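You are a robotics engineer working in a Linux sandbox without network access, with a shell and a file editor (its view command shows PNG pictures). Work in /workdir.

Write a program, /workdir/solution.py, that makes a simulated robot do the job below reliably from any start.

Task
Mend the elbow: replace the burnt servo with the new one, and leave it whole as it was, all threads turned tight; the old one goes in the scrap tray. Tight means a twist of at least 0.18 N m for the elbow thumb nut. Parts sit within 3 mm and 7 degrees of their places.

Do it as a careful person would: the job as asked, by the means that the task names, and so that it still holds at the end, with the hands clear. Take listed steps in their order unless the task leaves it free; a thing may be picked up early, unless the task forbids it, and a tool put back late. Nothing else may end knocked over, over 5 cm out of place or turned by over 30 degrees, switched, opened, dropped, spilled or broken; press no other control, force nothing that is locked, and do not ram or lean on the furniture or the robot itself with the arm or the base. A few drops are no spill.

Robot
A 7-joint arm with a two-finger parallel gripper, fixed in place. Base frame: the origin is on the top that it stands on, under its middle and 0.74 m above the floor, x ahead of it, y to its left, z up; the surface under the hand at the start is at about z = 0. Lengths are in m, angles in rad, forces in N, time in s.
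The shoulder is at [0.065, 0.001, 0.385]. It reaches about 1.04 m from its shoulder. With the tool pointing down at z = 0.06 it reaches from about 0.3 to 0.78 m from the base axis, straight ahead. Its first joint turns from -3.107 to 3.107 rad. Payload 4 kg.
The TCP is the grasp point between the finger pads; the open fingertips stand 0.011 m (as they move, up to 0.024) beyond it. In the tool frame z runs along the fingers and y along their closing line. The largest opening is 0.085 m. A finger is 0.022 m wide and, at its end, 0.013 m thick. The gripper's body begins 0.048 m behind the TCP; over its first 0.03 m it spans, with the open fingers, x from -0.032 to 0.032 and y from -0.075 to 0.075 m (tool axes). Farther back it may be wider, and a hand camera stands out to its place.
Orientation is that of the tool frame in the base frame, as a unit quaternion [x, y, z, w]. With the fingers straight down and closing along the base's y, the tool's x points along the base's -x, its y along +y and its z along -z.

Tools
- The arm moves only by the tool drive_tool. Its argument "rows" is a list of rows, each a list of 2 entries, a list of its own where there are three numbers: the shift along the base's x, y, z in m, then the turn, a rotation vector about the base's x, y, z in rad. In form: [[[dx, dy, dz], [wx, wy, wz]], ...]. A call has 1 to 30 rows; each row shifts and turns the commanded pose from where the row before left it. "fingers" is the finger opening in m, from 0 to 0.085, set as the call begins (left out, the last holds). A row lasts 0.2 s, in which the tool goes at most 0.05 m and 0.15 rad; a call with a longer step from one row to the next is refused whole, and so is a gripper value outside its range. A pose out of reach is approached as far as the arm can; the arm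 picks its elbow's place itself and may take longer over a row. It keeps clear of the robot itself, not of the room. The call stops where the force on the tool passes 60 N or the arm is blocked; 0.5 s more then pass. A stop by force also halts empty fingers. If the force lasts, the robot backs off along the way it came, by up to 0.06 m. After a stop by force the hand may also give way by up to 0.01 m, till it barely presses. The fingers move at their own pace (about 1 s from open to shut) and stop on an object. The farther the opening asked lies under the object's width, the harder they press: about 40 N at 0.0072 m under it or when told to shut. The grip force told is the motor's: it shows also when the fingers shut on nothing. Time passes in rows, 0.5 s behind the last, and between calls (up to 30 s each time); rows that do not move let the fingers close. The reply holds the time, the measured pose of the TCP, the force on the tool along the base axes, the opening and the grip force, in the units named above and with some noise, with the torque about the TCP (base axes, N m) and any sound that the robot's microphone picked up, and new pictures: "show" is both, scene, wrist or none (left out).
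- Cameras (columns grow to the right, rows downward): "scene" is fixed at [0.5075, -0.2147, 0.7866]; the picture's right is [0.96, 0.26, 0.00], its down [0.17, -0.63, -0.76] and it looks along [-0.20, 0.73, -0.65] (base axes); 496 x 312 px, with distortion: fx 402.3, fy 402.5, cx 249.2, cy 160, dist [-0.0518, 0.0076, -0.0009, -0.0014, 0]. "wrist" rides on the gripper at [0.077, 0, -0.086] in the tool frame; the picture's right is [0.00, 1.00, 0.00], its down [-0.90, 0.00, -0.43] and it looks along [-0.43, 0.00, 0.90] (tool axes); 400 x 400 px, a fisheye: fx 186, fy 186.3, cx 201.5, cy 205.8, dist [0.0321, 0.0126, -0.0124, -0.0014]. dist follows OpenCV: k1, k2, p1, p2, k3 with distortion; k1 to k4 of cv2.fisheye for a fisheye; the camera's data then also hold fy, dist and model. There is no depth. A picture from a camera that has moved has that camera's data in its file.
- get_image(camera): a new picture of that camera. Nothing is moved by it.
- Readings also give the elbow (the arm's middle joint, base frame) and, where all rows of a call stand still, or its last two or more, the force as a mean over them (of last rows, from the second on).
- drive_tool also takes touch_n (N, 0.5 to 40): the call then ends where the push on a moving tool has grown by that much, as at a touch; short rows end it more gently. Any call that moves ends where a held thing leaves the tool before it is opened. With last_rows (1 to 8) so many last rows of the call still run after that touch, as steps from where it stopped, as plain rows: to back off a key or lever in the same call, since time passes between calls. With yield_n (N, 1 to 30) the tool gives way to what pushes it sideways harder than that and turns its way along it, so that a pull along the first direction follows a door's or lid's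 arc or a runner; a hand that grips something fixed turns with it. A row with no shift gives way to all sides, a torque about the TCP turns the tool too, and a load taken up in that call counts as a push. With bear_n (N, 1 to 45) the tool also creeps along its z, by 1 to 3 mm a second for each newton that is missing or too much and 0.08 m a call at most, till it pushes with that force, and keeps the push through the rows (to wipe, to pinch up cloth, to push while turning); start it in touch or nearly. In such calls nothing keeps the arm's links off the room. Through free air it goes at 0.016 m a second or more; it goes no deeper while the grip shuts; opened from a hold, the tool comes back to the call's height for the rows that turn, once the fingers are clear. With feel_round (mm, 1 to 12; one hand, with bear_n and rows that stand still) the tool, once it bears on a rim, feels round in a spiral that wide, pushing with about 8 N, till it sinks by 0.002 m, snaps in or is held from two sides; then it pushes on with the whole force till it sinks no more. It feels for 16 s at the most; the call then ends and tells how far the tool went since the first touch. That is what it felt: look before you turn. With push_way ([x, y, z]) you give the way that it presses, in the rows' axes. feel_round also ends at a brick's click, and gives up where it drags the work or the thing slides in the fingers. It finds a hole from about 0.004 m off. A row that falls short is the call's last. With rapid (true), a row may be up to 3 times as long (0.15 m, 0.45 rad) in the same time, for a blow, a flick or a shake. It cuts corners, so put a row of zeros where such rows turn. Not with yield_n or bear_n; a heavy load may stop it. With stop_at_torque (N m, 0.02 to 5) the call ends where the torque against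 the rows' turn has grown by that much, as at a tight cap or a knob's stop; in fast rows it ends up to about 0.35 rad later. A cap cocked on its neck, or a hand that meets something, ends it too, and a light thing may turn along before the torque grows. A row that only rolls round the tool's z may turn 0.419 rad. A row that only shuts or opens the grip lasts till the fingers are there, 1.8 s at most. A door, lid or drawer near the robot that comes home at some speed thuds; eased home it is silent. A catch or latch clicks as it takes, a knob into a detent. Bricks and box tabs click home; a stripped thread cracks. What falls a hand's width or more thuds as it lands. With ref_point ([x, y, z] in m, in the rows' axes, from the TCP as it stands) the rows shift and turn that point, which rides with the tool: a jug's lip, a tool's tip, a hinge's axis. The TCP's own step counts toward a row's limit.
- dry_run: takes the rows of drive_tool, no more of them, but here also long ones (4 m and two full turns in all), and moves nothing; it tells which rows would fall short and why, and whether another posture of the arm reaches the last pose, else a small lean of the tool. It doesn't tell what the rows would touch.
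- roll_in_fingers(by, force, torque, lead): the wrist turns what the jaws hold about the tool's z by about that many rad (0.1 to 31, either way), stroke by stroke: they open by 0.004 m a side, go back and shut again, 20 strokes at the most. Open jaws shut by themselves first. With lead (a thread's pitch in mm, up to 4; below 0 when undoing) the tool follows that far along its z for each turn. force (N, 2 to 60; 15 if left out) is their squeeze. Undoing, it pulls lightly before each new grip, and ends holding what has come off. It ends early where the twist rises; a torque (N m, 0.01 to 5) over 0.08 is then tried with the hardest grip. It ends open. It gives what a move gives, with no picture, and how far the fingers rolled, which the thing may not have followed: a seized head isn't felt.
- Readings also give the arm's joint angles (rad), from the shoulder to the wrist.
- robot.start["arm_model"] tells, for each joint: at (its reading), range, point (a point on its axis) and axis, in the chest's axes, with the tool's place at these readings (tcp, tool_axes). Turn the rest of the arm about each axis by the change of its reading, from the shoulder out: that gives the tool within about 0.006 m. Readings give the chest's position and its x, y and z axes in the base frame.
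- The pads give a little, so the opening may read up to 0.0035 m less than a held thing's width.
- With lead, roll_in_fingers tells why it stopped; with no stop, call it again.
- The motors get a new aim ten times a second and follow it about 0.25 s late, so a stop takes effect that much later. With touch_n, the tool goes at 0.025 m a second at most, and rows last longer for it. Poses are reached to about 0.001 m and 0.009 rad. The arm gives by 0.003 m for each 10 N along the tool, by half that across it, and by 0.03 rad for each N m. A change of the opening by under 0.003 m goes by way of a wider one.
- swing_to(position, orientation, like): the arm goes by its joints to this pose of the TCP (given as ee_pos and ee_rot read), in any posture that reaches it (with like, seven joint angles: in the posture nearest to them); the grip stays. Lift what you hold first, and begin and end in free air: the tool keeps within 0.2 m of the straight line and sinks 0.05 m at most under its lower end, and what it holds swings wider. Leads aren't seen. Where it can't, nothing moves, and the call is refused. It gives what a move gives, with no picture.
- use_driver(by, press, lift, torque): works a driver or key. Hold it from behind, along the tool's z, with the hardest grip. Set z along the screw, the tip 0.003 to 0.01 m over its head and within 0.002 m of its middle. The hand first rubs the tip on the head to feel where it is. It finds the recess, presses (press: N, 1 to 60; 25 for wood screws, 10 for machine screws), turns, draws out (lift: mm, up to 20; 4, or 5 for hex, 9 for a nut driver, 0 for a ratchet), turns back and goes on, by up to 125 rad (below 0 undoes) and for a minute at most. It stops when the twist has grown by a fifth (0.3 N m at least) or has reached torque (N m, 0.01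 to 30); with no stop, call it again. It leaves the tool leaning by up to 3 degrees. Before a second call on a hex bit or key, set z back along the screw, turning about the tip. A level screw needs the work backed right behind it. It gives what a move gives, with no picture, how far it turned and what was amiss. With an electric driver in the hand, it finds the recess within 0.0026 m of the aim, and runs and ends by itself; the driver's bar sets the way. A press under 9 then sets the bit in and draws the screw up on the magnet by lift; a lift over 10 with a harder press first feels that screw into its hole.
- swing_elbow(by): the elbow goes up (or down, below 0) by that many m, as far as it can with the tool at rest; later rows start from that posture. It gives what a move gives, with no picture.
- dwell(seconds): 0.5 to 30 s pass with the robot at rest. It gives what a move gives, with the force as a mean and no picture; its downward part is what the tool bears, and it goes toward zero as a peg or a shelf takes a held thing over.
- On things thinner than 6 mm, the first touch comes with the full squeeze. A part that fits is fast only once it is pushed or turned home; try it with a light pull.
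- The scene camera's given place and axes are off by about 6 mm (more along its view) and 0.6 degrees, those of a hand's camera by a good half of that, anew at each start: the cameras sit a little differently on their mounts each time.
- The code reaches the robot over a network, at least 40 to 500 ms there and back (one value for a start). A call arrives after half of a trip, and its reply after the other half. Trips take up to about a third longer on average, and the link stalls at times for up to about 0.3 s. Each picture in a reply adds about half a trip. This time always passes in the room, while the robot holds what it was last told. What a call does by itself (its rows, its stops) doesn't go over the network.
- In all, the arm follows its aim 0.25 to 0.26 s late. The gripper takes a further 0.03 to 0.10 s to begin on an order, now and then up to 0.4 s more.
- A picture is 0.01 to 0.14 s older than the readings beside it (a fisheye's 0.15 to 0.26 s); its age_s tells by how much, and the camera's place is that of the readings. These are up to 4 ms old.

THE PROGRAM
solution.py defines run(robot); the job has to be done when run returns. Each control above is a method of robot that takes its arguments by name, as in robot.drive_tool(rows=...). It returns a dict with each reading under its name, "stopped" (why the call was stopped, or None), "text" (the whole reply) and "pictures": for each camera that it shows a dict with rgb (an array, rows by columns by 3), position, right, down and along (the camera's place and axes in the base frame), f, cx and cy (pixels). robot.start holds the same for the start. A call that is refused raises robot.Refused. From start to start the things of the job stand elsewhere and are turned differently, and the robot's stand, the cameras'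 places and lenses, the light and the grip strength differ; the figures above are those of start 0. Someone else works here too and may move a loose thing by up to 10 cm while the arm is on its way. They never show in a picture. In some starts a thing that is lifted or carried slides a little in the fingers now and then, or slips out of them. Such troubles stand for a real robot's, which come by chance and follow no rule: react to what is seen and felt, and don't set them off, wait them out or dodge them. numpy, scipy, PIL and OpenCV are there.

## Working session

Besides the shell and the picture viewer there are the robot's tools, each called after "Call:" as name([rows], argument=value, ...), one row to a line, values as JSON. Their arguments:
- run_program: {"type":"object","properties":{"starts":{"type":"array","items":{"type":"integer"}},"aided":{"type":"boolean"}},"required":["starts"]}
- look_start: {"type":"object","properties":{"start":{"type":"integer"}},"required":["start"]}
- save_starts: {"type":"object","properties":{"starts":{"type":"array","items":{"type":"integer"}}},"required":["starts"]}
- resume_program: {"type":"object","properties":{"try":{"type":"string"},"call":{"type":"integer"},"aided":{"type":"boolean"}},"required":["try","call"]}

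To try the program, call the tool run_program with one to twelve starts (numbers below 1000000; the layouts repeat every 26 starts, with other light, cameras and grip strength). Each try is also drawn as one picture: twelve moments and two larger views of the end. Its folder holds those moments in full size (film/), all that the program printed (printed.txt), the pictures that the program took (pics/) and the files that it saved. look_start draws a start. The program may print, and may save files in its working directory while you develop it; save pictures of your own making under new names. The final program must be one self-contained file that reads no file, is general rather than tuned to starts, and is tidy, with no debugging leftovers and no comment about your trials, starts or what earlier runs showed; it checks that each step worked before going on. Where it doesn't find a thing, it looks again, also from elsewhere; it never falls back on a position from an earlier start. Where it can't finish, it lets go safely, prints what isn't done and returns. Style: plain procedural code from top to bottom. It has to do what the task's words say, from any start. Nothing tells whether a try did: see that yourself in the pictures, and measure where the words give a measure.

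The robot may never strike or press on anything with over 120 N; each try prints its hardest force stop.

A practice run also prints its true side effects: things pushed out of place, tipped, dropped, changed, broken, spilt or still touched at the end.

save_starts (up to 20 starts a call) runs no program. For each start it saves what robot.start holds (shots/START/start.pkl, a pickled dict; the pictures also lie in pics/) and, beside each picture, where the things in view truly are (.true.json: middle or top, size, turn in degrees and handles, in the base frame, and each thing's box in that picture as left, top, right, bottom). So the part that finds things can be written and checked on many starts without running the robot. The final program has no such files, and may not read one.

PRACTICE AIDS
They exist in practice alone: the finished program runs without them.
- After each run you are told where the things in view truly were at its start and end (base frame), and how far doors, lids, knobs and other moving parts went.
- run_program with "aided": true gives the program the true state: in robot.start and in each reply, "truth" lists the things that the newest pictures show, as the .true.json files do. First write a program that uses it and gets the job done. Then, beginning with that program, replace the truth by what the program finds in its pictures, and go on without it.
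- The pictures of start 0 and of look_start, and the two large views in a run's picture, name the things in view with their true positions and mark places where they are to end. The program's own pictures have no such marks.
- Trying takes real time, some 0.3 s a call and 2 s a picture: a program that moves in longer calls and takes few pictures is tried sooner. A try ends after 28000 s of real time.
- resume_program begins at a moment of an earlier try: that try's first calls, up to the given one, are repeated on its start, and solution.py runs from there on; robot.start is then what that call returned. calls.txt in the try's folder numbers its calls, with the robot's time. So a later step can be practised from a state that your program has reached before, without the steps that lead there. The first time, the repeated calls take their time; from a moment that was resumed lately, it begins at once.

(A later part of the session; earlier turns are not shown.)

```bash
cd /workdir && cat dev/p5_job.py
```

```text
# ---------------------------------------------------------------- choosing grips and places

SLACK = 0.017
TRIES = 12
LEANS = np.array([frame(turn=(roll, 0, 0)) @ pointing_down(pitch=pitch)
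                  for roll, pitch in grid(np.linspace(-0.7, 0.7, 15), np.linspace(-1.2, 1.2, 25))])
NUDGES = [(0, 0), (0.0012, 0), (-0.0012, 0), (0, 0.0012), (0, -0.0012)]


def seat_tool(job, part, grip):
    """The tool's pose that puts a part, held so, on its seat; a nut may be turned any way."""
    turns = np.arange(0, 2 * PI, PI / 12) if part.screwed else [0]
    return min((seat_of(job, part) @ frame(yaw=yaw) @ inverse(grip) for yaw in turns), key=lambda t: abs(twist(t)))


def suits_seat(job, part, grip, width, room):
    """Whether the hand, holding the part so, can bring it to its seat and open there."""
    tool = seat_tool(job, part, grip)
    return (abs(twist(tool)) < MOST_TWIST and tool[2, 2] < -0.99
            and clearance(job, room, tool, points_on(hand_shape(width + SLACK / 2)))[0] > 0)


def fits_round(job, room, tool, opening):
    """Whether the open fingers have room at this pose, and haven't been stopped on the way to it before."""
    blocked = any(distance(tool, old) < 0.008 and abs(tool[:3, 1] @ old[:3, 1]) > 0.95 for old in job.blocked)
    return not blocked and clearance(job, room, tool, points_on(hand_shape(opening)[:2]))[0] > 0


def upright_grips(job, part):
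    """The ways to grip a part where it stands: a cost, its pose in the tool frame, its width, the opening."""
    room, options = room_among(job, things(job, but=part)), []
    for (yaw, width), spot, pitch, slack in product(part.grips, part.spots, (0, -0.3, 0.3), (SLACK, SLACK / 2)):
        height = part.rise - PAD + 0.011 * abs(pitch)
        tool = within_reach(part.pose @ pointing_down(*spot, height, yaw, pitch) @ frame(z=-PAD))
        grip = inverse(tool) @ part.pose
        gap = clearance(job, room, tool, points_on(hand_shape(width + slack)))[0]
        cost = 30 * max(0.02 - gap, 0) + 2 * abs(pitch) + 4 * abs(grip[1, 2]) + 15 * np.hypot(*spot)
        cost += 0.1 * abs(twist(tool)) + 0.1 * abs(twist(seat_tool(job, part, grip))) + 0.4 * (slack < SLACK)
        cost += 0 if suits_seat(job, part, grip, width, room) else 1
        if abs(twist(tool)) < MOST_TWIST and gap > -0.015 and fits_round(job, room, tool, width + slack):
            options.append((cost, grip, width, width + slack))
    return options


def best_lean(part, grip, hand):
    """The lean of the tool that sets a part, held so, down as nearly upright as the bench leaves the hand room for."""
    ups = LEANS[:, 2, :3].T
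    drop = np.min(apply(grip, points_on(part.shape)) @ ups, 0) - np.min(hand @ ups, 0)
    cost = tilt(LEANS @ grip) + 0.15 * (PI - tilt(LEANS)) + 30 * np.maximum(drop, 0) + 9 * (drop > 0.01)
    return LEANS[np.argmin(cost)], cost.min()


def fallen_grips(job, part):
    """The ways to grip a part that has fallen over; those that let the hand turn it farthest up cost least."""
    room, body, options = room_among(job, things(job, but=part)), part.shape[0], []
    skin = np.vstack([at_height(piece.outline, z) for piece in part.shape if piece.colour
                      for z in np.linspace(piece.z0, piece.z1, 9)])
    floor = apply(part.pose, points_on(part.shape))[:, 2].min()
    ways = [part.pose[:3, :3] @ way for way in (UP, -UP, *(frame(yaw=yaw)[:3, 1] for yaw, _ in part.grips))]
    for way, spot in product([way for way in ways if abs(way[2]) < 0.72], part.spots):
        upright = pointing_down(*apply(part.pose, [*spot, (body.z0 + body.z1) / 2]), np.arctan2(-way[0], way[1]))
        x, y, _ = apply(inverse(upright) @ part.pose, skin).T
        width = 2 * np.max(abs(y[abs(x) < 0.015]))
        fingers, hand = points_on(hand_shape(width)[:2]), points_on(hand_shape(width + SLACK) + WRIST)
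        for pitch, lift in product(np.linspace(-1, 1, 11), (0, 0.006, 0.012)):
            tool = upright @ frame(turn=(0, pitch, 0)) @ frame(z=-PAD)
            tool = raised(tool, lift + max(floor + 0.003 - apply(tool, np.vstack([fingers, hand]))[:, 2].min(), 0))
            grip = inverse(tool) @ part.pose
            x, y, z = apply(grip, skin).T
            between = y[(abs(x) < 0.009) & (z < finger_reach(width) - 0.002)]
            gap = clearance(job, room, tool, hand)[0]
            if (len(between) > 5 and np.ptp(between) > width - 0.002 and gap > 0 and abs(twist(tool)) < 2.3
                    and angle(within_reach(tool), tool) < 0.01 and fits_round(job, room, tool, width + SLACK)):
                cost = best_lean(part, grip, hand)[1] + 0.1 * abs(pitch) + 0.3 * abs(way[2]) + 0.05 * abs(twist(tool))
                cost += 20 * max(0.01 - gap, 0) + 2 * np.hypot(*spot) + 10 * lift
                options.append((cost, grip, width, width + SLACK))
    return options


def free_spot(job, posture, extra):
    """A pose on the bare bench where the held part can be set down in a posture, with room for some extra points.

    It lies close by, with room all round, and the way to it leads over the jig as little as may be.
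    """
    part, here = job.held, job.aim @ job.grip
    known, new_servo = things(job), job.parts[-1]
    if part is not new_servo and on_bench(job, new_servo):
        known.append(([solid(disc(45), 0, 44)], new_servo.pose))
    room = room_among(job, known)
    hand = apply(inverse(job.grip), points_on(hand_shape(job.width + SLACK)))
    points = np.vstack([points_on(part.shape), hand, extra])
    places = grid(np.arange(-0.45, 0.45, 0.015), np.arange(-0.3, 0.3, 0.01), [0])
    first = yaw_of(job.aim) - yaw_of(job.jig @ posture @ inverse(job.grip))
    spots = job.jig @ spread(places, yaws(first + np.arange(8) * PI / 4) @ posture)
    tools = spots @ inverse(job.grip)
    wrists = np.linalg.norm(apply_each(tools, np.array([[0, 0, -HAND_LENGTH]]))[:, 0] - SHOULDER, axis=1)
    usable = (radius(tools) > 0.29) & (wrists < ARM_LENGTH - 0.02) & (abs(twist(tools)) < 2.5)
    spots, tools = spots[usable], tools[usable]
    lowest = points[apply(posture, points)[:, 2] < 0.016]
    margin = job.margin[cells_of(job, apply_each(spots, lowest[::3]))[:2]].min(1)
    spots, tools, margin = spots[margin > 0.01], tools[margin > 0.01], margin[margin > 0.01]
    gap = np.concatenate([clearance(job, room, some, points) for some in np.array_split(spots, 10)])
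    ways = spots[:, :3, 3] - here[:3, 3]
    over_jig = sum(depth_in(JIG[0], apply(inverse(job.jig), here[:3, 3] + share * ways)) > -0.01
                   for share in np.linspace(0, 1, 20)) / 20
    spins = abs(twist(tools) - last_joint(job))
    cost = np.linalg.norm(ways[:, :2], axis=1) * (1 + 2 * over_jig) + 0.1 * spins
    cost += 20 * np.maximum(0.03 - gap, 0) + 3 * np.maximum(0.35 - radius(tools), 0)
    cost += 8 * np.maximum(0.045 - margin, 0) + np.maximum(0.15 - margin, 0)
    for k in np.argsort(cost)[:200:10]:
        if gap[k] > 0.004 and can_reach(job, tools[k]):
            return spots[k]
    raise RuntimeError(f"there is no room on the bench for the {part.name}")


# ---------------------------------------------------------------- handling parts

def fit_in_hand(job, view, grip, leeway):
    pose, share, _ = fit([view], job.held.shape, view.tool @ grip, leeway, axes=view.tool @ frame(z=PAD))
    return inverse(view.tool) @ (by_pins(view, pose) if job.held.shape is HORN else pose), share


def watch(job):
    """Measure how the held part lies in the fingers. False if it has slid, or is gone."""
    if not holds(job):
        return False
    view, before = look(job), job.grip
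    sag = 0.04 if len(job.held.shape[0].outline) > 100 else 0.008
    job.grip, share = fit_in_hand(job, view, before, [0.0003, 0.001, 0.002, 0.015, sag, 0.05])
    slides = [frame(*shift) for shift in grid([-0.007, 0, 0.007], [0], [-0.009, -0.003, 0.003, 0.009])]
    slides += [frame(z=0.02, turn=(0, pitch, 0)) @ frame(z=-0.02) for pitch in (-0.4, -0.25, -0.1, 0.1, 0.25, 0.4)]
    slid, best = max((fit_in_hand(job, view, slide @ before, [0.003, 0.001, 0.003, 0.015, 0.06, 0.05])
                      for slide in slides), key=lambda result: result[1])
    if best > share + 0.15:
        job.grip = slid
    return max(share, best) > 0.45 and distance(job.grip, before) < 0.003 and angle(job.grip, before) < 0.1


def let_go(job):
    """Open the fingers and draw the hand back from the part."""
    part, job.held = job.held, None
    part.pose = tool_pose(job.reply) @ job.grip
    set_fingers(job, job.width + SLACK)
    move(job, job.aim @ frame(z=-0.05), step=0.012)


def note_loss(job):
    """The held part has left the fingers: find where it has come to rest."""
    part, job.held = job.held, None
    part.pose = tool_pose(job.reply) @ job.grip
    rise(job, max(job.aim[2, 3], 0.16))
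    set_fingers(job, 0.07)
    find(job, part)


def roll(job, **how):
    take_reply(job, job.robot.roll_in_fingers(**how))
    return job.reply["text"]


def unscrew(job):
    """Turn the nut between the fingers off its stud; False if it isn't held in the end."""
    return any("come off" in roll(job, by=-31, force=25, torque=0.6, lead=-1) for _ in range(5))


def tighten(job):
    """Run the nut down its stud and give it a last firm turn; False if the twist never rises."""
    if not any("rose to the torque" in roll(job, by=31, force=15, torque=0.25, lead=1) for _ in range(4)):
        return False
    roll(job, by=1, force=15, torque=0.33, lead=1)
    return True


def way_out(job, part):
    """The level shift that brings a part farthest into the open."""
    room, body = room_among(job, things(job, but=part)), points_on(part.shape) + 0.002 * UP
    ways = np.array([[frame(*length * way) @ part.pose for length in (0.01, 0.02, 0.035)] for way in NORMALS])
    margins = np.minimum(job.margin[cells_of(job, ways[..., :3, 3])[:2]] - 0.02, radius(ways) - 0.3)
    gaps = np.minimum(clearance(job, room, ways, body).reshape(margins.shape), margins)
    return ways[np.argmax(gaps.sum(1)), -1] @ inverse(part.pose)


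def drag(job, part, shift):
    """Press on a part with the shut fingers and slide it over the bench."""
    room, hand, tip = room_among(job, things(job, but=part)), points_on(hand_shape(0)), finger_reach(0)
    body, presses = apply(part.pose, np.vstack([rims_of(piece) for piece in part.shape])), []
    for spot, yaw in product(part.spots[np.hypot(*part.spots.T) < 0.03], ANGLES):
        place = apply(part.pose, [*spot, part.shape[0].z1 / 2])[:2]
        top = body[np.linalg.norm(body[:, :2] - place, axis=1) < 0.024, 2].max()
        tool = within_reach(pointing_down(*place, top + tip, yaw), (0, 0, tip))
        gap = clearance(job, room, [tool, shift @ tool], hand).min()
        if abs(twist(tool)) < MOST_TWIST and gap > 0:
            presses.append((max(0.01 - gap, 0) + 0.1 * np.hypot(*spot) + top + 0.001 * abs(twist(tool)), tool))
    presses.sort(key=lambda press: press[0])
    tool = next((tool for _, tool in presses if can_reach(job, tool)), None)
    set_fingers(job, 0)
    if tool is None or on_seat(job, part, part.lead) or not travel(job, raised(tool, 0.015)):
        raise RuntimeError(f"the {part.name} is out of the hand's reach")
    move(job, raised(tool, -0.008), step=0.002, touch_n=3)
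    move(job, shift @ job.aim, step=0.002, bear_n=6)
    move(job, raised(job.aim, 0.06), step=0.02)
    set_fingers(job, 0.06)
    part.pose = shift @ part.pose
    relocate(job, part)


def close_in(job, part):
    """Bring the open fingers round the part, looking at it on the way. False if they don't get there."""
    options = (fallen_grips if has_fallen(part) else upright_grips)(job, part)
    options = sorted(options, key=lambda option: option[0])[:40]
    option = next((option for option in options if can_reach(job, part.pose @ inverse(option[1]))), None)
    if option is None:
        drag(job, part, way_out(job, part))
        return False
    _, job.grip, job.width, opening = option
    set_fingers(job, opening)
    views = []
    for height in (0.06, 0):
        was, tool = part.pose, raised(part.pose @ inverse(job.grip), height)
        if height:
            arrived = travel(job, tool)
        else:
            arrived = move(job, tool, step=0.004, touch_n=4) or distance(job.aim, tool) < 0.003
        views.append(look(job))
        seen = confirm(job, part, views[-1:]) or height > 0 and search(job, part, views)
        unmoved = seen and distance(was, part.pose) < (0.015 if height else 0.004) and angle(was, part.pose) < 0.3
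        if not (arrived and unmoved):
            if unmoved and not on_seat(job, part, part.lead):
                job.blocked.append(raised(tool, -height))
            rise(job, tool[2, 3] + 0.06)
            if not seen:
                find(job, part)
            return False
    return confirm(job, part, views)


def stand_up(job):
    """Set the held part down as nearly upright as the hand can turn it, and see how it comes to rest."""
    part, body = job.held, points_on(job.held.shape)
    hand = apply(inverse(job.grip), points_on(hand_shape(job.width + SLACK) + WRIST))
    posture = at_level(best_lean(part, job.grip, apply(job.grip, hand))[0] @ job.grip, 0)
    posture[:3, 3] = 0, 0, 0.002 - apply(posture, np.vstack([body, hand]))[:, 2].min()
    foot = min(apply(posture, body), key=lambda point: point[2])
    axis = np.cross(posture[:3, 2], UP)
    toppled = inverse(posture) @ turned_about(foot, axis / max(np.linalg.norm(axis), 1e-6) * tilt(posture)) @ posture
    tool = free_spot(job, posture, np.vstack([hand, apply(toppled, body)])) @ inverse(job.grip)
    if travel(job, raised(tool, 0.02)):
        move(job, tool, step=0.002, touch_n=2.5)
    if not holds(job):
        return note_loss(job)
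    if distance(job.aim, tool) > 0.02:
        raise RuntimeError(f"the {part.name} can't be stood up")
    let_go(job)
    part.pose = part.pose @ toppled
    find(job, part)


def grasp(job, part):
    """Grip the part, unscrewing it if need be; stand it up instead if it has fallen over. True if it is held."""
    if part.pose is None:
        find(job, part)
    if not close_in(job, part):
        return False
    job.grip, part.fitted = inverse(tool_pose(job.reply)) @ part.pose, False
    threaded = part.screwed and on_seat(job, part, part.lead)
    if threaded and not unscrew(job):
        rise(job, job.aim[2, 3] + 0.06)
        return False
    set_fingers(job, 0)
    job.held = part
    if not holds(job):
        let_go(job)
        return False
    if has_fallen(part):
        stand_up(job)
        return False
    leeway = [0.0003, 0.0015, 0.003 if threaded else 0.001, 0.02, 0.01, 0.08]
    job.grip, _ = fit_in_hand(job, look(job), job.grip, leeway)
    return True


def put_down(job):
    """Set the held part down on the bare bench, and see where it stands."""
    part, (yaw, width) = job.held, job.held.grips[0]
    tool = inverse(job.grip) if part.screwed else pointing_down(z=part.rise, yaw=yaw)
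    next_grip = apply(tool, points_on(hand_shape(width + SLACK)[:-1]))
    for _ in range(TRIES):
        if not holds(job):
            return note_loss(job)
        spot = free_spot(job, np.eye(4), next_grip)
        if travel(job, raised(spot @ inverse(job.grip), 0.025)):
            watch(job)
            tool = spot @ inverse(job.grip)
            if holds(job):
                move(job, raised(tool, -0.012), step=0.002, touch_n=2.5)
            if holds(job) and job.aim[2, 3] < tool[2, 3] + 0.012:
                let_go(job)
                part.pose = spot
                return relocate(job, part)
        if holds(job):
            job.unknown[footprint(job, apply(spot, points_on(part.shape)))] = 0.1
    raise RuntimeError(f"the {part.name} can't be set down")


def insert(job):
    """Lower the held part onto its seat. False if it has slid in the fingers or doesn't go in."""
    part = job.held
    rest = 0.0078 if part.screwed else 0.002
    if not (suits_seat(job, part, job.grip, job.width, room_among(job, things(job)))
            and travel(job, raised(seat_tool(job, part, job.grip), part.lead + 0.012))):
        return False
    for nudge in NUDGES:
        if not watch(job):
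            return False
        tool = seat_tool(job, part, job.grip) @ frame(*nudge)
        for height in (0.007, 0.003):
            move(job, raised(tool, part.lead + height), step=0.003, touch_n=4)
        lowest = job.aim[2, 3]
        for force in (4, 8):
            move(job, raised(tool, -0.005), step=0.001, touch_n=force)
            lowest = min(lowest, job.aim[2, 3])
        if not holds(job):
            return False
        if lowest < tool[2, 3] + rest:
            return True
        move(job, raised(job.aim, tool[2, 3] + part.lead + 0.012 - job.aim[2, 3]), step=0.003, touch_n=15)
    return False


# ---------------------------------------------------------------- the steps of the job

def take_off(job, part):
    """Take a part off the jig and leave it on the bench."""
    for _ in range(TRIES):
        if not on_bench(job, part) and grasp(job, part):
            put_down(job)
        if on_bench(job, part):
            return
    raise RuntimeError(f"the {part.name} doesn't come off")


def in_tray(job, part):
    if part.pose is None or job.tray is None:
        return False
    return np.all(np.abs(apply(inverse(job.tray), part.pose[:3, 3])) < [0.06, 0.045, 0.02])


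def tray_tool(job):
    """The tool's pose that sets the held part in the middle of the tray, the fingers along its long side."""
    tools = [job.tray @ frame(z=0.004, yaw=yaw) @ inverse(job.grip) for yaw in np.arange(4) * PI / 2]
    tools = [tool for tool in tools if abs(tool[:3, 1] @ job.tray[:3, 0]) > 0.7]
    return within_reach(min(tools, key=lambda tool: abs(twist(tool))), job.grip[:3, 3])


def lay_in_tray(job):
    """Set the held part down in the tray, after seeing from close by that the tray still stands there."""
    part = job.held
    for _ in range(TRIES):
        was = job.tray
        arrived = travel(job, raised(tray_tool(job), 0.07))
        if not holds(job):
            return note_loss(job)
        view = look(job)
        paint(view.clear, view, apply(view.tool @ job.grip, points_on(part.shape)), 0)
        if not sight_tray(job, [view]):
            find_tray(job)
        elif arrived and distance(was, job.tray) < 0.02:
            tool = tray_tool(job)
            move(job, raised(tool, 0.05))
            move(job, raised(tool, -0.015), step=0.003, touch_n=2.5)
            if job.aim[2, 3] < tool[2, 3] + 0.02:
                let_go(job)
                views = [look(job)]
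                return sight_tray(job, views) and (confirm(job, part, views) or search(job, part, views))
    raise RuntimeError("the scrap tray can't be reached")


def scrap(job, part):
    """Take the burnt servo out and leave it in the tray."""
    for _ in range(TRIES):
        if not in_tray(job, part) and grasp(job, part):
            lay_in_tray(job)
        if in_tray(job, part):
            return
    raise RuntimeError(f"the {part.name} doesn't get into the tray")


def fit_on_seat(job):
    """Set the held part on its seat, turn it tight if it is a nut, and see that it sits well."""
    part = job.held
    if not insert(job):
        return put_down(job)
    tight = not part.screwed or tighten(job)
    let_go(job)
    views = [look(job)]
    if not (confirm(job, part, views, seat_of(job, part)) or confirm(job, part, views)):
        find(job, part)
    part.fitted = tight and on_seat(job, part, 0.002)


def put_on(job, part):
    """Take a part from the bench and fit it."""
    for _ in range(TRIES):
        if not part.fitted and grasp(job, part):
            fit_on_seat(job)
        if part.fitted:
            return
    raise RuntimeError(f"the {part.name} doesn't go onto its seat")


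def check_tray(job, part):
    """See that the burnt servo still lies in the tray, and put it back if not."""
    find_tray(job)
    if not confirm(job, part, [look(job)]):
        find(job, part)
    scrap(job, part)


def strip(job, parts):
    """Take the parts off in turn. One that falls out of sight or reach is fetched when the others are off."""
    for part in parts:
        try:
            take_off(job, part)
        except RuntimeError:
            if job.held or on_seat(job, part, part.lead):
                raise
    for part in parts:
        take_off(job, part)


def mend(job):
    """Do what is still to be done of the job."""
    *nuts, bridge, forearm, horn, burnt_servo, new_servo = job.parts
    if not all(part.fitted for part in (*nuts, new_servo)):
        strip(job, [*nuts, bridge, forearm, horn])
    scrap(job, burnt_servo)
    for part in (new_servo, horn, forearm, bridge, *nuts):
        put_on(job, part)
    check_tray(job, burnt_servo)


def stand_back(job):
    """Leave the hand open and empty, well over the bench."""
    if job.held and holds(job):
        try:
            put_down(job)
        except (RuntimeError, job.robot.Refused):
            if job.held:
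                move(job, at_level(job.aim, 0), step=0.004, touch_n=3)
    if job.held:
        let_go(job)
    rise(job, 0.25)


def report(job, trouble):
    *upper, burnt_servo, new_servo = job.parts
    undone = [] if in_tray(job, burnt_servo) else ["put the burnt servo in the scrap tray"]
    undone += [f"fit the {part.name}" for part in (new_servo, *upper[::-1]) if not part.fitted]
    print(f"Stopped, as {trouble}. Not done: {'; '.join(undone) or 'the last look into the tray'}.")


def run(robot):
    job = SimpleNamespace(robot=robot, parts=new_parts(), mount=np.zeros(6), jig=None, tray=None, held=None, blocked=[])
    take_reply(job, robot.start)
    try:
        survey(job)
        try:
            mend(job)
        except (RuntimeError, robot.Refused) as trouble:
            print(f"Going over it once more, as {trouble}.")
            stand_back(job)
            mend(job)
        print("Done: the new servo is in, both nuts are tight, and the burnt servo is in the tray.")
    except (RuntimeError, robot.Refused) as trouble:
        report(job, trouble)
    stand_back(job)
```

```bash
cd /workdir && cat dev/extra.py dev/wrap.py dev/tools.py dev/build.sh dev/odd.py dev/all.py dev/ins.py dev/mkresume.py; nproc
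```

```text
# data collection: tip parts on purpose and photograph them
_best_lean = best_lean
_WANT = [None]
def best_lean(part, grip, hand):
    if _WANT[0] is None: return _best_lean(part, grip, hand)
    ups = LEANS[:, 2, :3].T
    drop = np.min(apply(grip, points_on(part.shape)) @ ups, 0) - np.min(hand @ ups, 0)
    cost = np.arccos(np.clip((LEANS @ grip)[:, 2, :3] @ _WANT[0], -1, 1)) + 0.15 * (PI - tilt(LEANS)) + 5 * np.maximum(drop, 0) + 9 * (drop > _WANT[1])
    return LEANS[np.argmin(cost)], cost.min()
def tip(job, part, want, drop=0.01):
    global has_fallen, find
    keep = has_fallen, find
    _WANT[:] = [np.array(want, float) / np.linalg.norm(want), drop]
    has_fallen = lambda p: p is part or keep[0](p)
    find = lambda job, p: None
    try:
        for _ in range(3):
            was = part.pose.copy(); grasp(job, part)
            if angle(was, part.pose) > 0.001 and distance(was, part.pose) > 0.001: break
    finally:
        has_fallen, find = keep; _WANT[0] = None
def photograph(job, part):
    rise(job, 0.16); set_fingers(job, 0.085)
    travel(job, hand_over(part.pose, 0.25)); look(job)
    key = "nut" if part.screwed else part.name
    t = min([t for t in _L.truth if key in t["name"] and "centre" in t], key=lambda t: np.linalg.norm(np.array(t["centre"]) - part.pose[:3, 3]))
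    _log("PHOTO", part.name, _L.n, t)
    c = frame(*t["centre"])
    for turned in (-2.1, 0, 2.1):
        tool = hand_over(c, 0.14, turned, farthest=0.72)
        if travel(job, tool @ frame(0.04)): look(job)
    _log("PHOTOEND", _L.n)
    part.pose = frame(*t["centre"][:2], 0, np.radians(t["yaw"]))
def run(robot):
    job = SimpleNamespace(robot=robot, parts=new_parts(), mount=np.zeros(6), jig=None, tray=None, held=None, blocked=[])
    take_reply(job, robot.start)
    survey(job)
    *nuts, bridge, forearm, horn, burnt_servo, new_servo = job.parts
    rng = np.random.default_rng(int(abs(job.jig[0, 3]) * 1e7))
    def go(part, want, drop):
        try:
            _log("TIP", part.name, want, drop); tip(job, part, want, drop); photograph(job, part)
        except RuntimeError as e:
            _log("FAILED", e); stand_back(job)
    wants = [(0, 0, -1), (0, 1, 0), (1, 0, 0)]
    go(new_servo, wants[rng.integers(3)], 0.04)
    for part in (*nuts, bridge, forearm, horn, burnt_servo):
        take_off(job, part)
        go(part, wants[0] if rng.random() < 0.7 else wants[1], 0.01 if part is nuts[0] else 0.06)
    stand_back(job)


# ================================================================ dev wrapper
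import pickle as _pk, time as _tm, traceback as _tb
np.set_printoptions(suppress=True, linewidth=250)
_L = SimpleNamespace(f=None, n=0, depth=0, job=None, truth={}, pics=0)
def _log(*a):
    print("  " * _L.depth + " ".join(str(x) for x in a), file=_L.f, flush=True)
def _rel(T):
    if T is None: return None
    if _L.job is not None and _L.job.jig is not None: T = inverse(_L.job.jig) @ T
    return "(%.1f %.1f %.1f y%.1f t%.1f)" % (*(T[:3, 3] * 1000), np.degrees(yaw_of(T)), np.degrees(np.arccos(min(1, abs(T[2, 2])))))
class _Proxy:
    def __init__(s, r): s.r, s.start, s.Refused = r, r.start, r.Refused
    def __getattr__(s, name):
        def call(**k):
            r = getattr(s.r, name)(**k); _L.n += 1
            if name == "dry_run":
                if "fall short" in r["text"]: _log("#%d dry" % _L.n, r["text"][:200].replace("\n", " "))
                return r
            skip = ("t:", "ee_", "contact_f", "wrist_t", "gripper_w", "grip_f", "joint a", "elbow:", "chest", "joints allow", "stopped", "stops so", "truth")
            ex = " | ".join(l for l in r["text"].split("\n") if not l.startswith(skip))
            o = {a: (round(b, 4) if isinstance(b, float) else b) for a, b in k.items() if a != "rows"}
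            _log("#%d t%.0f" % (_L.n, r["t"]), name[:5], len(k.get("rows", [])), o or "", _rel(tool_pose(r)), "F", r["contact_force"], "w%.1f" % (r["gripper_width"] * 1000), "q7 %.2f el %.2f" % (r["joint angles"][6], r["elbow"][2]), "STOP " + r["stopped"][:70] if r["stopped"] else "", ex[:260] if "show" not in k else "")
            if r.get("pictures"):
                j = _L.job
                _pk.dump({**r, "_state": dict(mount=j.mount, jig=j.jig, tray=j.tray, held=j.held and j.held.name, grip=getattr(j, "grip", None), width=getattr(j, "width", None), poses={p.name: p.pose for p in j.parts})}, open("c%03d.pkl" % _L.n, "wb"))
                _L.truth = r.get("truth", [])
            return r
        return call
def _true(part):
    key = "nut" if part.screwed else part.name
    c = [t for t in _L.truth if key in t["name"] and "centre" in t]
    if not c: return ""
    off = {"horn": (0, 0, -.01), "forearm": (-.015, 0, -.012), "bridge": (0, 0, -.005), "nut": (0, 0, -.0075)}.get(key, (0, 0, -.022))
    ref = part.pose if part.pose is not None and part is not _L.job.held else tool_pose(_L.job.reply)
    t = min(c, key=lambda t: np.linalg.norm(np.array(t["centre"]) - ref[:3, 3]))
    return "TRUE " + _rel(frame(*t["centre"], np.radians(t["yaw"])) @ frame(*off)) + " tilt %d" % t["tilt"]
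def _trace(name, enter=True):
    fn = globals()[name]
    def g(job, *a, **k):
        _L.job = job
        part = a[0] if a and hasattr(a[0], "name") else job.held
        if enter: _log(">", name, part.name if part else ""); _L.depth += 1
        t0 = _tm.process_time(); _L.shares = []
        try: res = fn(job, *a, **k)
        except RuntimeError as e: _log("< RuntimeError", e); raise
        finally: _L.depth -= enter
        if name in ("confirm", "search", "find"): _log("<", name, part.name, res, _rel(part.pose), _true(part), "shares", _L.shares)
        elif name in ("watch", "grasp") and hasattr(job, "grip"): _log("<", name, res, "grip", np.round(job.grip[:3, 3] * 1000, 1), np.round(np.degrees(job.grip[:2, 2]), 1), _rel(tool_pose(job.reply) @ job.grip), _true(part) if name == "watch" else "", "shares", _L.shares[:1], max(_L.shares[1:] or [0]))
        elif name == "free_spot": _log("<", name, part.name, _rel(res))
        elif name == "calibrate": _log("<", name, res, _L.shares, np.round(job.mount * 1000, 1), np.round(job.jig[:3, 3] * 1000, 1), np.round(np.degrees(yaw_of(job.jig)), 1))
        elif name == "sight_tray": _log("<", name, res, _rel(job.tray), _L.shares)
        elif name == "insert": _log("<", name, res, _rel(tool_pose(job.reply) @ job.grip))
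        elif name == "survey": _pk.dump({k: v for k, v in vars(job).items() if k != "robot"}, open("survey.pkl", "wb"))
        return res
    globals()[name] = g
for _n in ("survey", "take_off", "scrap", "put_on", "grasp", "put_down", "insert", "find", "find_tray", "note_loss", "lay_in_tray", "check_tray", "drag", "stand_up", "stand_back"): _trace(_n)
for _n in ("confirm", "search", "watch", "free_spot", "calibrate", "sight_tray"): _trace(_n, False)
_fit = fit
def fit(*a, **k):
    r = _fit(*a, **k); _L.shares = getattr(_L, "shares", []) + [round(float(r[1]), 2)]; return r
_run = run
def run(robot):
    _L.f = open("log.txt", "w")
    try: _run(_Proxy(robot))
    except Exception: _log(_tb.format_exc()); print(_tb.format_exc()[-700:])
    print("calls", _L.n, "cpu %.0f" % _tm.process_time())
import pickle, glob, json, os, sys, time
np.set_printoptions(suppress=True, linewidth=200)
def load(f): return pickle.load(open(f, "rb"))
def sheet(ims, cols, out="pics/t.png"):
    ims = list(ims)
    while len(ims) % cols: ims.append(ims[0] * 0)
    cv2.imwrite(out, np.vstack([np.hstack(ims[i:i + cols]) for i in range(0, len(ims), cols)])[..., ::-1].astype(np.uint8))
def overlay(view, things, centre, half=45, size=400, others=(), mount=None, draw=True):
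    k = size / (2 * half)
    c = project(view, np.array(centre, float), mount)
    M = np.array([[k, 0, -(c[0] - half) * k], [0, k, -(c[1] - half) * k]])
    im = cv2.warpAffine(view.lens["rgb"], M, (size, size), flags=cv2.INTER_CUBIC)
    for shape, pose in things if draw else []:
        P = apply(pose, edges_of(shape)[0])
        P = P[~hidden(P, camera_pose(view, mount)[:3, 3], [*things, *others])]
        for u in project(view, P, mount):
            u = (u - c + half) * k
            cv2.circle(im, (int(u[0] * 16), int(u[1] * 16)), 14, (0, 255, 0), -1, cv2.LINE_AA, 4)
    return im
def ortho(view, T, z, xr, yr, res, grid=0.005):
    X, Y = np.meshgrid(np.arange(xr[0], xr[1], res), np.arange(yr[1], yr[0], -res))
    uv = project(view, apply(T, np.stack([X, Y, X * 0 + z], -1))).astype(np.float32)
    im = cv2.remap(view.lens["rgb"], uv[..., 0], uv[..., 1], cv2.INTER_CUBIC)
    if grid:
        for x in np.arange(np.ceil(xr[0] / grid) * grid, xr[1], grid):
            for y in np.arange(np.ceil(yr[0] / grid) * grid, yr[1], grid):
                big = abs(x / grid / 4 - round(x / grid / 4)) < 1e-6 and abs(y / grid / 4 - round(y / grid / 4)) < 1e-6
                cv2.circle(im, (int(round((x - xr[0]) / res)), int(round((yr[1] - y) / res))), 2 if big else 1, (0, 0, 255) if big else (0, 200, 0), -1)
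    return im

def tpose(t, name=None):
    """truth -> pose of my part frame"""
    n = t["name"]; yaw = np.radians(t["yaw"])
    if "top" in t: return frame(*t["top"][:2], 0, yaw)
    T = frame(*t["centre"], yaw)
    off = {"horn": (0, 0, -.01), "servo": (0, 0, -.022), "forearm": (-.015, 0, -.012), "bridge": (0, 0, -.005), "nut": (0, 0, -.0075), "leaflet": (0,0,0), "flange": (0,0,0)}
    for k, o in off.items():
        if k in n: return T @ frame(*o)
    return T
SH = {"horn": HORN, "servo": SERVO, "forearm": FOREARM, "bridge": BRIDGE, "nut": NUT, "scrap": TRAY}
def shape_of(n):
    for k, v in SH.items():
        if k in n: return v
def classes(v):
    C={'wood':(90,70,30),'white':(255,255,255),'grey':(120,160,120),'dark':(120,0,160),'orange':(255,150,0),'red':(255,0,0)}
    im=np.zeros(v.rgb.shape)
    for k,c in C.items():
        a=v.colours[k][...,None]*(0.5 if k=='grey' else 1); im=im*(1-a)+a*np.array(c)
    return (im*v.clear[...,None]).astype(np.uint8)
ELB = JIG + shifted(SERVO,-.011,0,.022)+shifted(HORN,0,0,.059)+shifted(FOREARM,.05,0,.071)+shifted(BRIDGE,0,0,.084)+shifted(NUT,0,.05,.094)+shifted(NUT,0,-.05,.094)
def err(T, G, sym=2*PI):
    d=(inverse(G)@T); return np.round(np.r_[d[:3,3]*1000, np.degrees((yaw_of(d)+sym/2)%sym-sym/2)],1)
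def tru(r,name):
    return [t for t in r if name in t['name']]
def job_at(run, c):
    job = SimpleNamespace(**load(f"runs/{run}/survey.pkl")); r = load(f"runs/{run}/c{c:03d}.pkl"); st = r["_state"]
    job.mount, job.jig, job.tray, job.grip, job.width, job.held = st["mount"], st["jig"], st["tray"], st["grip"], st["width"], None
    job.parts, job.blocked = new_parts(), []
    for p in job.parts:
        p.pose = st["poses"][p.name]
        if p.name == st["held"]: job.held = p
    job.reply, job.aim = r, tool_pose(r)
    return job, r, view_of(r, "wrist", job.mount, holding=job.held is not None)
#!/bin/bash
# build.sh [dev] [extra.py]
cd /workdir; cat dev/p[0-9]_*.py > solution.py
if [ "$1" = dev ]; then [ -n "$2" ] && cat $2 >> solution.py; cat dev/wrap.py >> solution.py; fi
python3 -c "import ast;ast.parse(open('solution.py').read())" && wc -l solution.py
"""odd.py RUNPREFIX : unusual events in the logs"""
import sys, re, glob
for d in sorted(glob.glob(f"/workdir/runs/{sys.argv[1]}*")):
    L = open(d + "/log.txt").read().split("\n"); print("=====", d.split("/")[-1]); step = ""; last = ""; shown = None; n = 0
    for l in L:
        s = l.strip()
        if l.startswith("> "): step = s; 
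        if s.startswith("#"): last = s.split()[0]
        if s.startswith("> insert"): n = 0
        if s.startswith("< watch") : n += 1
        odd = (" False" in s and s.startswith("<")) or s.startswith(("> find", "> note_loss", "Traceback", "< find")) or "Error" in s or (s.startswith("> put_down") and "put_on" in step)
        odd |= s.startswith("< search") and "survey" not in step and "scrap" not in step
        odd |= "STOP" in s and not any(k in s for k in ("force on the tool changed", "come off", "rose to the torque"))
        odd |= bool(re.search("sound|thud|crack|click|heard", s))
        odd |= s.startswith("< insert True") and n > 1
        odd |= "STOP" in s and "'touch_n': 15" in s
        if s.startswith("#") and " F [" in s:
            F = [float(x) for x in s.split(" F [")[1].split("]")[0].split(",")]
            odd |= max(map(abs, F)) > 12
        if odd:
            if shown != step: print(step); shown = step
            print("   ", last if not s.startswith("#") else "", s[:int(sys.argv[2]) if len(sys.argv) > 2 else 210])
import glob as _g
for _f in sorted(_g.glob('/workdir/dev/p[0-9]_*.py')) + ['/workdir/dev/tools.py']: exec(compile(open(_f).read(), _f, 'exec'))
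"""ins.py RUNPREFIX : each insertion try: tool z at the stops, and what was seen afterwards"""
import sys, re, glob
for d in sorted(glob.glob(f"/workdir/runs/{sys.argv[1]}*")):
    L = [l.strip() for l in open(d + "/log.txt")]; print("=====", d.split("/")[-1]); inside = after = False
    for s in L:
        if s.startswith("> insert"): inside = True; out = s[9:19].ljust(11); gz = 0
        elif inside and s.startswith("< watch"): gz = float(s.split("[")[1].split("]")[0].split()[2]); out += " |"
        elif inside and "STOP" in s and "drive" in s:
            p = [float(x) for x in s.split("(")[1].split()[:3]]; out += " %.1f" % (p[2] - gz)
        elif s.startswith("< insert"):
            inside = False
            if "True" in s: after = True; out += " IN " + s[14:s.index(" t")]
            elif "|" in out: print(out, "FAIL")
        elif after and s.startswith("< confirm"):
            after = False; print(out, " seen", re.sub(r" t\d\.\d|tilt 0|shares", "", s[s.index("(") - 6:]))
"""mkresume.py RUN CALL body.py -> dev/extra.py : state of RUN at picture CALL, embedded, + body (defines run)"""
import sys, pickle, zlib, base64
import numpy as np
run, call, body = sys.argv[1], int(sys.argv[2]), sys.argv[3]
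sv = pickle.load(open(f"/workdir/runs/{sys.argv[4] if len(sys.argv) > 4 else run}/survey.pkl", "rb"))
st = pickle.load(open(f"/workdir/runs/{run}/c{call:03d}.pkl", "rb"))["_state"]
st.update(margin=sv["margin"].astype(np.float16), unknown=sv["unknown"].astype(np.float16))
blob = base64.b64encode(zlib.compress(pickle.dumps(st))).decode()
open("/workdir/dev/extra.py", "w").write(f'''
_BLOB = "{blob}"
def resumed(robot, n={call}):
    import pickle, zlib, base64
    st = pickle.loads(zlib.decompress(base64.b64decode(_BLOB)))
    job = SimpleNamespace(robot=robot, parts=new_parts(), mount=st["mount"], jig=st["jig"], tray=st["tray"], held=None, blocked=[], grip=st["grip"],
                          margin=st["margin"].astype(float), unknown=st["unknown"].astype(float).round(3))
    for p in job.parts:
        p.pose = st["poses"][p.name]
        if p.name == st["held"]: job.held = p
    take_reply(job, robot.start)
    job.width = st.get("width") or robot.start["gripper_width"]
    _L.job, _L.n = job, n
    return job
''' + open(body).read())
2
```

```bash
cd /workdir && dev/build.sh dev dev/extra.py
```

```text
1539 solution.py
```

Call:
run_program(starts=[150,151,153,155], aided=true)

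```text
start 150: the program ran to its end; ended at 1158 s after 389 calls; force stops 0; side effects: none; picture: runs/024_start150/film.png
truly, at the start (base frame, m): new servo middle [0.231, -0.217, 0.022], turned 99.0 degrees; forearm link middle [0.535, -0.146, 0.083], turned 0.0 degrees; bearing bridge middle [0.47, -0.146, 0.089], turned 0.0 degrees; elbow thumb nut middle [0.47, -0.196, 0.102], turned 0.0 degrees; elbow thumb nut middle [0.47, -0.096, 0.102], turned 0.0 degrees; burnt servo middle [0.459, -0.146, 0.044], turned 0.0 degrees; scrap top [0.855, -0.101, 0.004], turned 8.0 degrees; elbow leaflet middle [0.562, 0.157, 0.133], turned -15.0 degrees
truly, at the end (base frame, m): new servo middle [0.305, -0.276, 0.022], turned 10.0 degrees; servo horn middle [0.718, -0.062, 0.014], turned 102.0 degrees; forearm link middle [0.724, -0.24, 0.012], turned -32.0 degrees; bearing bridge middle [0.392, -0.059, 0.022], turned 90.0 degrees; elbow thumb nut middle [0.798, -0.231, 0.014], turned 99.0 degrees; elbow thumb nut middle [0.364, 0.067, 0.014], turned -25.0 degrees; burnt servo middle [0.461, -0.158, 0.048], turned -3.0 degrees; scrap top [0.855, -0.101, 0.004], turned 8.0 degrees; scrap tray middle [0.855, -0.101, 0.018], turned 8.0 degrees; elbow leaflet middle [0.553, 0.154, 0.133], turned -18.0 degrees; output flange middle [0.91, -0.216, 0.029], turned 13.0 degrees
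 File "solution.py", line 1281, in take_off
    put_down(job)
    ~~~~~~~~^^^^^
  File "solution.py", line 1517, in g
    try: res = fn(job, *a, **k)
               ~~^^^^^^^^^^^^^^
  File "solution.py", line 1234, in put_down
    return note_loss(job)
  File "solution.py", line 1517, in g
    try: res = fn(job, *a, **k)
               ~~^^^^^^^^^^^^^^
  File "solution.py", line 1098, in note_loss
    find(job, part)
    ~~~~^^^^^^^^^^^
  File "solution.py", line 1517, in g
    try: res = fn(job, *a, **k)
               ~~^^^^^^^^^^^^^^
  File "solution.py", line 857, in find
    raise RuntimeError(f"the {part.name} is nowhere to be seen")
RuntimeError: the burnt servo is nowhere to be seen

calls 389 cpu 103

start 151: the program ran to its end; ended at 1129 s after 372 calls; force stops 0; side effects: none; picture: runs/024_start151/film.png
truly, at the start (base frame, m): new servo middle [0.03, 0.319, 0.022], turned -142.0 degrees; forearm link middle [0.34, 0.416, 0.083], turned 45.0 degrees; bearing bridge middle [0.294, 0.371, 0.089], turned 45.0 degrees; elbow thumb nut middle [0.33, 0.335, 0.102], turned 45.0 degrees; elbow thumb nut middle [0.259, 0.406, 0.102], turned 45.0 degrees; burnt servo middle [0.286, 0.363, 0.044], turned 45.0 degrees; scrap top [0.46, 0.611, 0.004], turned 62.0 degrees; elbow leaflet middle [0.062, 0.564, 0.133], turned 52.0 degrees
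truly, at the end (base frame, m): new servo middle [0.03, 0.319, 0.022], turned -142.0 degrees; servo horn middle [0.271, 0.519, 0.01], turned -33.0 degrees; forearm link middle [0.547, 0.474, 0.012], turned 6.0 degrees; bearing bridge middle [0.319, 0.184, 0.005], turned 138.0 degrees; elbow thumb nut middle [0.337, 0.144, 0.014], turned -101.0 degrees; elbow thumb nut middle [0.572, 0.589, 0.014], turned 172.0 degrees; burnt servo middle [0.39, 0.298, 0.012], turned -135.0 degrees; scrap top [0.462, 0.613, 0.004], turned 62.0 degrees; scrap tray middle [0.462, 0.613, 0.018], turned 62.0 degrees; elbow leaflet middle [0.062, 0.564, 0.133], turned 52.0 degrees
calls 372 cpu 77

start 153: the program ran to its end; ended at 1246 s after 390 calls; force stops 0; side effects: none; picture: runs/024_start153/film.png
truly, at the start (base frame, m): new servo middle [0.317, -0.023, 0.022], turned -18.0 degrees; forearm link middle [0.446, 0.24, 0.083], turned 45.0 degrees; bearing bridge middle [0.4, 0.194, 0.089], turned 45.0 degrees; elbow thumb nut middle [0.436, 0.158, 0.102], turned 45.0 degrees; elbow thumb nut middle [0.365, 0.229, 0.102], turned 45.0 degrees; burnt servo middle [0.392, 0.186, 0.044], turned 45.0 degrees; scrap top [0.531, 0.484, 0.004], turned 42.0 degrees; elbow leaflet middle [0.223, 0.516, 0.133], turned 45.0 degrees; scrap tray middle [0.531, 0.484, 0.018], turned 42.0 degrees
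truly, at the end (base frame, m): new servo middle [0.405, 0.017, 0.023], turned -108.0 degrees; servo horn middle [0.469, 0.416, 0.009], turned 154.0 degrees; forearm link middle [0.228, 0.237, 0.013], turned -140.0 degrees; bearing bridge middle [0.248, 0.283, 0.005], turned 90.0 degrees; elbow thumb nut middle [0.66, 0.356, 0.014], turned -32.0 degrees; elbow thumb nut middle [0.329, 0.35, 0.008], turned -64.0 degrees; burnt servo middle [0.603, 0.288, 0.012], turned 3.0 degrees; scrap top [0.537, 0.488, 0.004], turned 42.0 degrees; scrap tray middle [0.537, 0.488, 0.018], turned 42.0 degrees; output flange middle [0.761, 0.455, 0.029], turned 58.0 degrees; elbow leaflet middle [0.223, 0.516, 0.133], turned 45.0 degrees
calls 390 cpu 81

start 155: the program ran to its end; ended at 1196 s after 405 calls; force stops 0; side effects: none; picture: runs/024_start155/film.png
truly, at the start (base frame, m): new servo middle [0.117, 0.251, 0.022], turned -174.0 degrees; forearm link middle [0.34, 0.416, 0.083], turned 45.0 degrees; bearing bridge middle [0.294, 0.371, 0.089], turned 45.0 degrees; elbow thumb nut middle [0.33, 0.335, 0.102], turned 45.0 degrees; elbow thumb nut middle [0.259, 0.406, 0.102], turned 45.0 degrees; burnt servo middle [0.286, 0.363, 0.044], turned 45.0 degrees; scrap top [0.473, 0.593, 0.004], turned 66.0 degrees; elbow leaflet middle [0.089, 0.574, 0.133], turned 26.0 degrees
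truly, at the end (base frame, m): new servo middle [0.032, 0.36, 0.012], turned -131.0 degrees; servo horn middle [0.284, 0.16, 0.01], turned -1.0 degrees; forearm link middle [0.579, 0.581, 0.007], turned -119.0 degrees; bearing bridge middle [0.515, 0.395, 0.005], turned 133.0 degrees; elbow thumb nut middle [0.658, 0.559, 0.014], turned -55.0 degrees; elbow thumb nut middle [-0.097, 0.317, 0.008], turned -134.0 degrees; burnt servo middle [0.382, 0.265, 0.012], turned 91.0 degrees; scrap top [0.472, 0.593, 0.004], turned 66.0 degrees; scrap tray middle [0.472, 0.593, 0.018], turned 66.0 degrees; elbow leaflet middle [0.089, 0.574, 0.133], turned 26.0 degrees
calls 405 cpu 87
```

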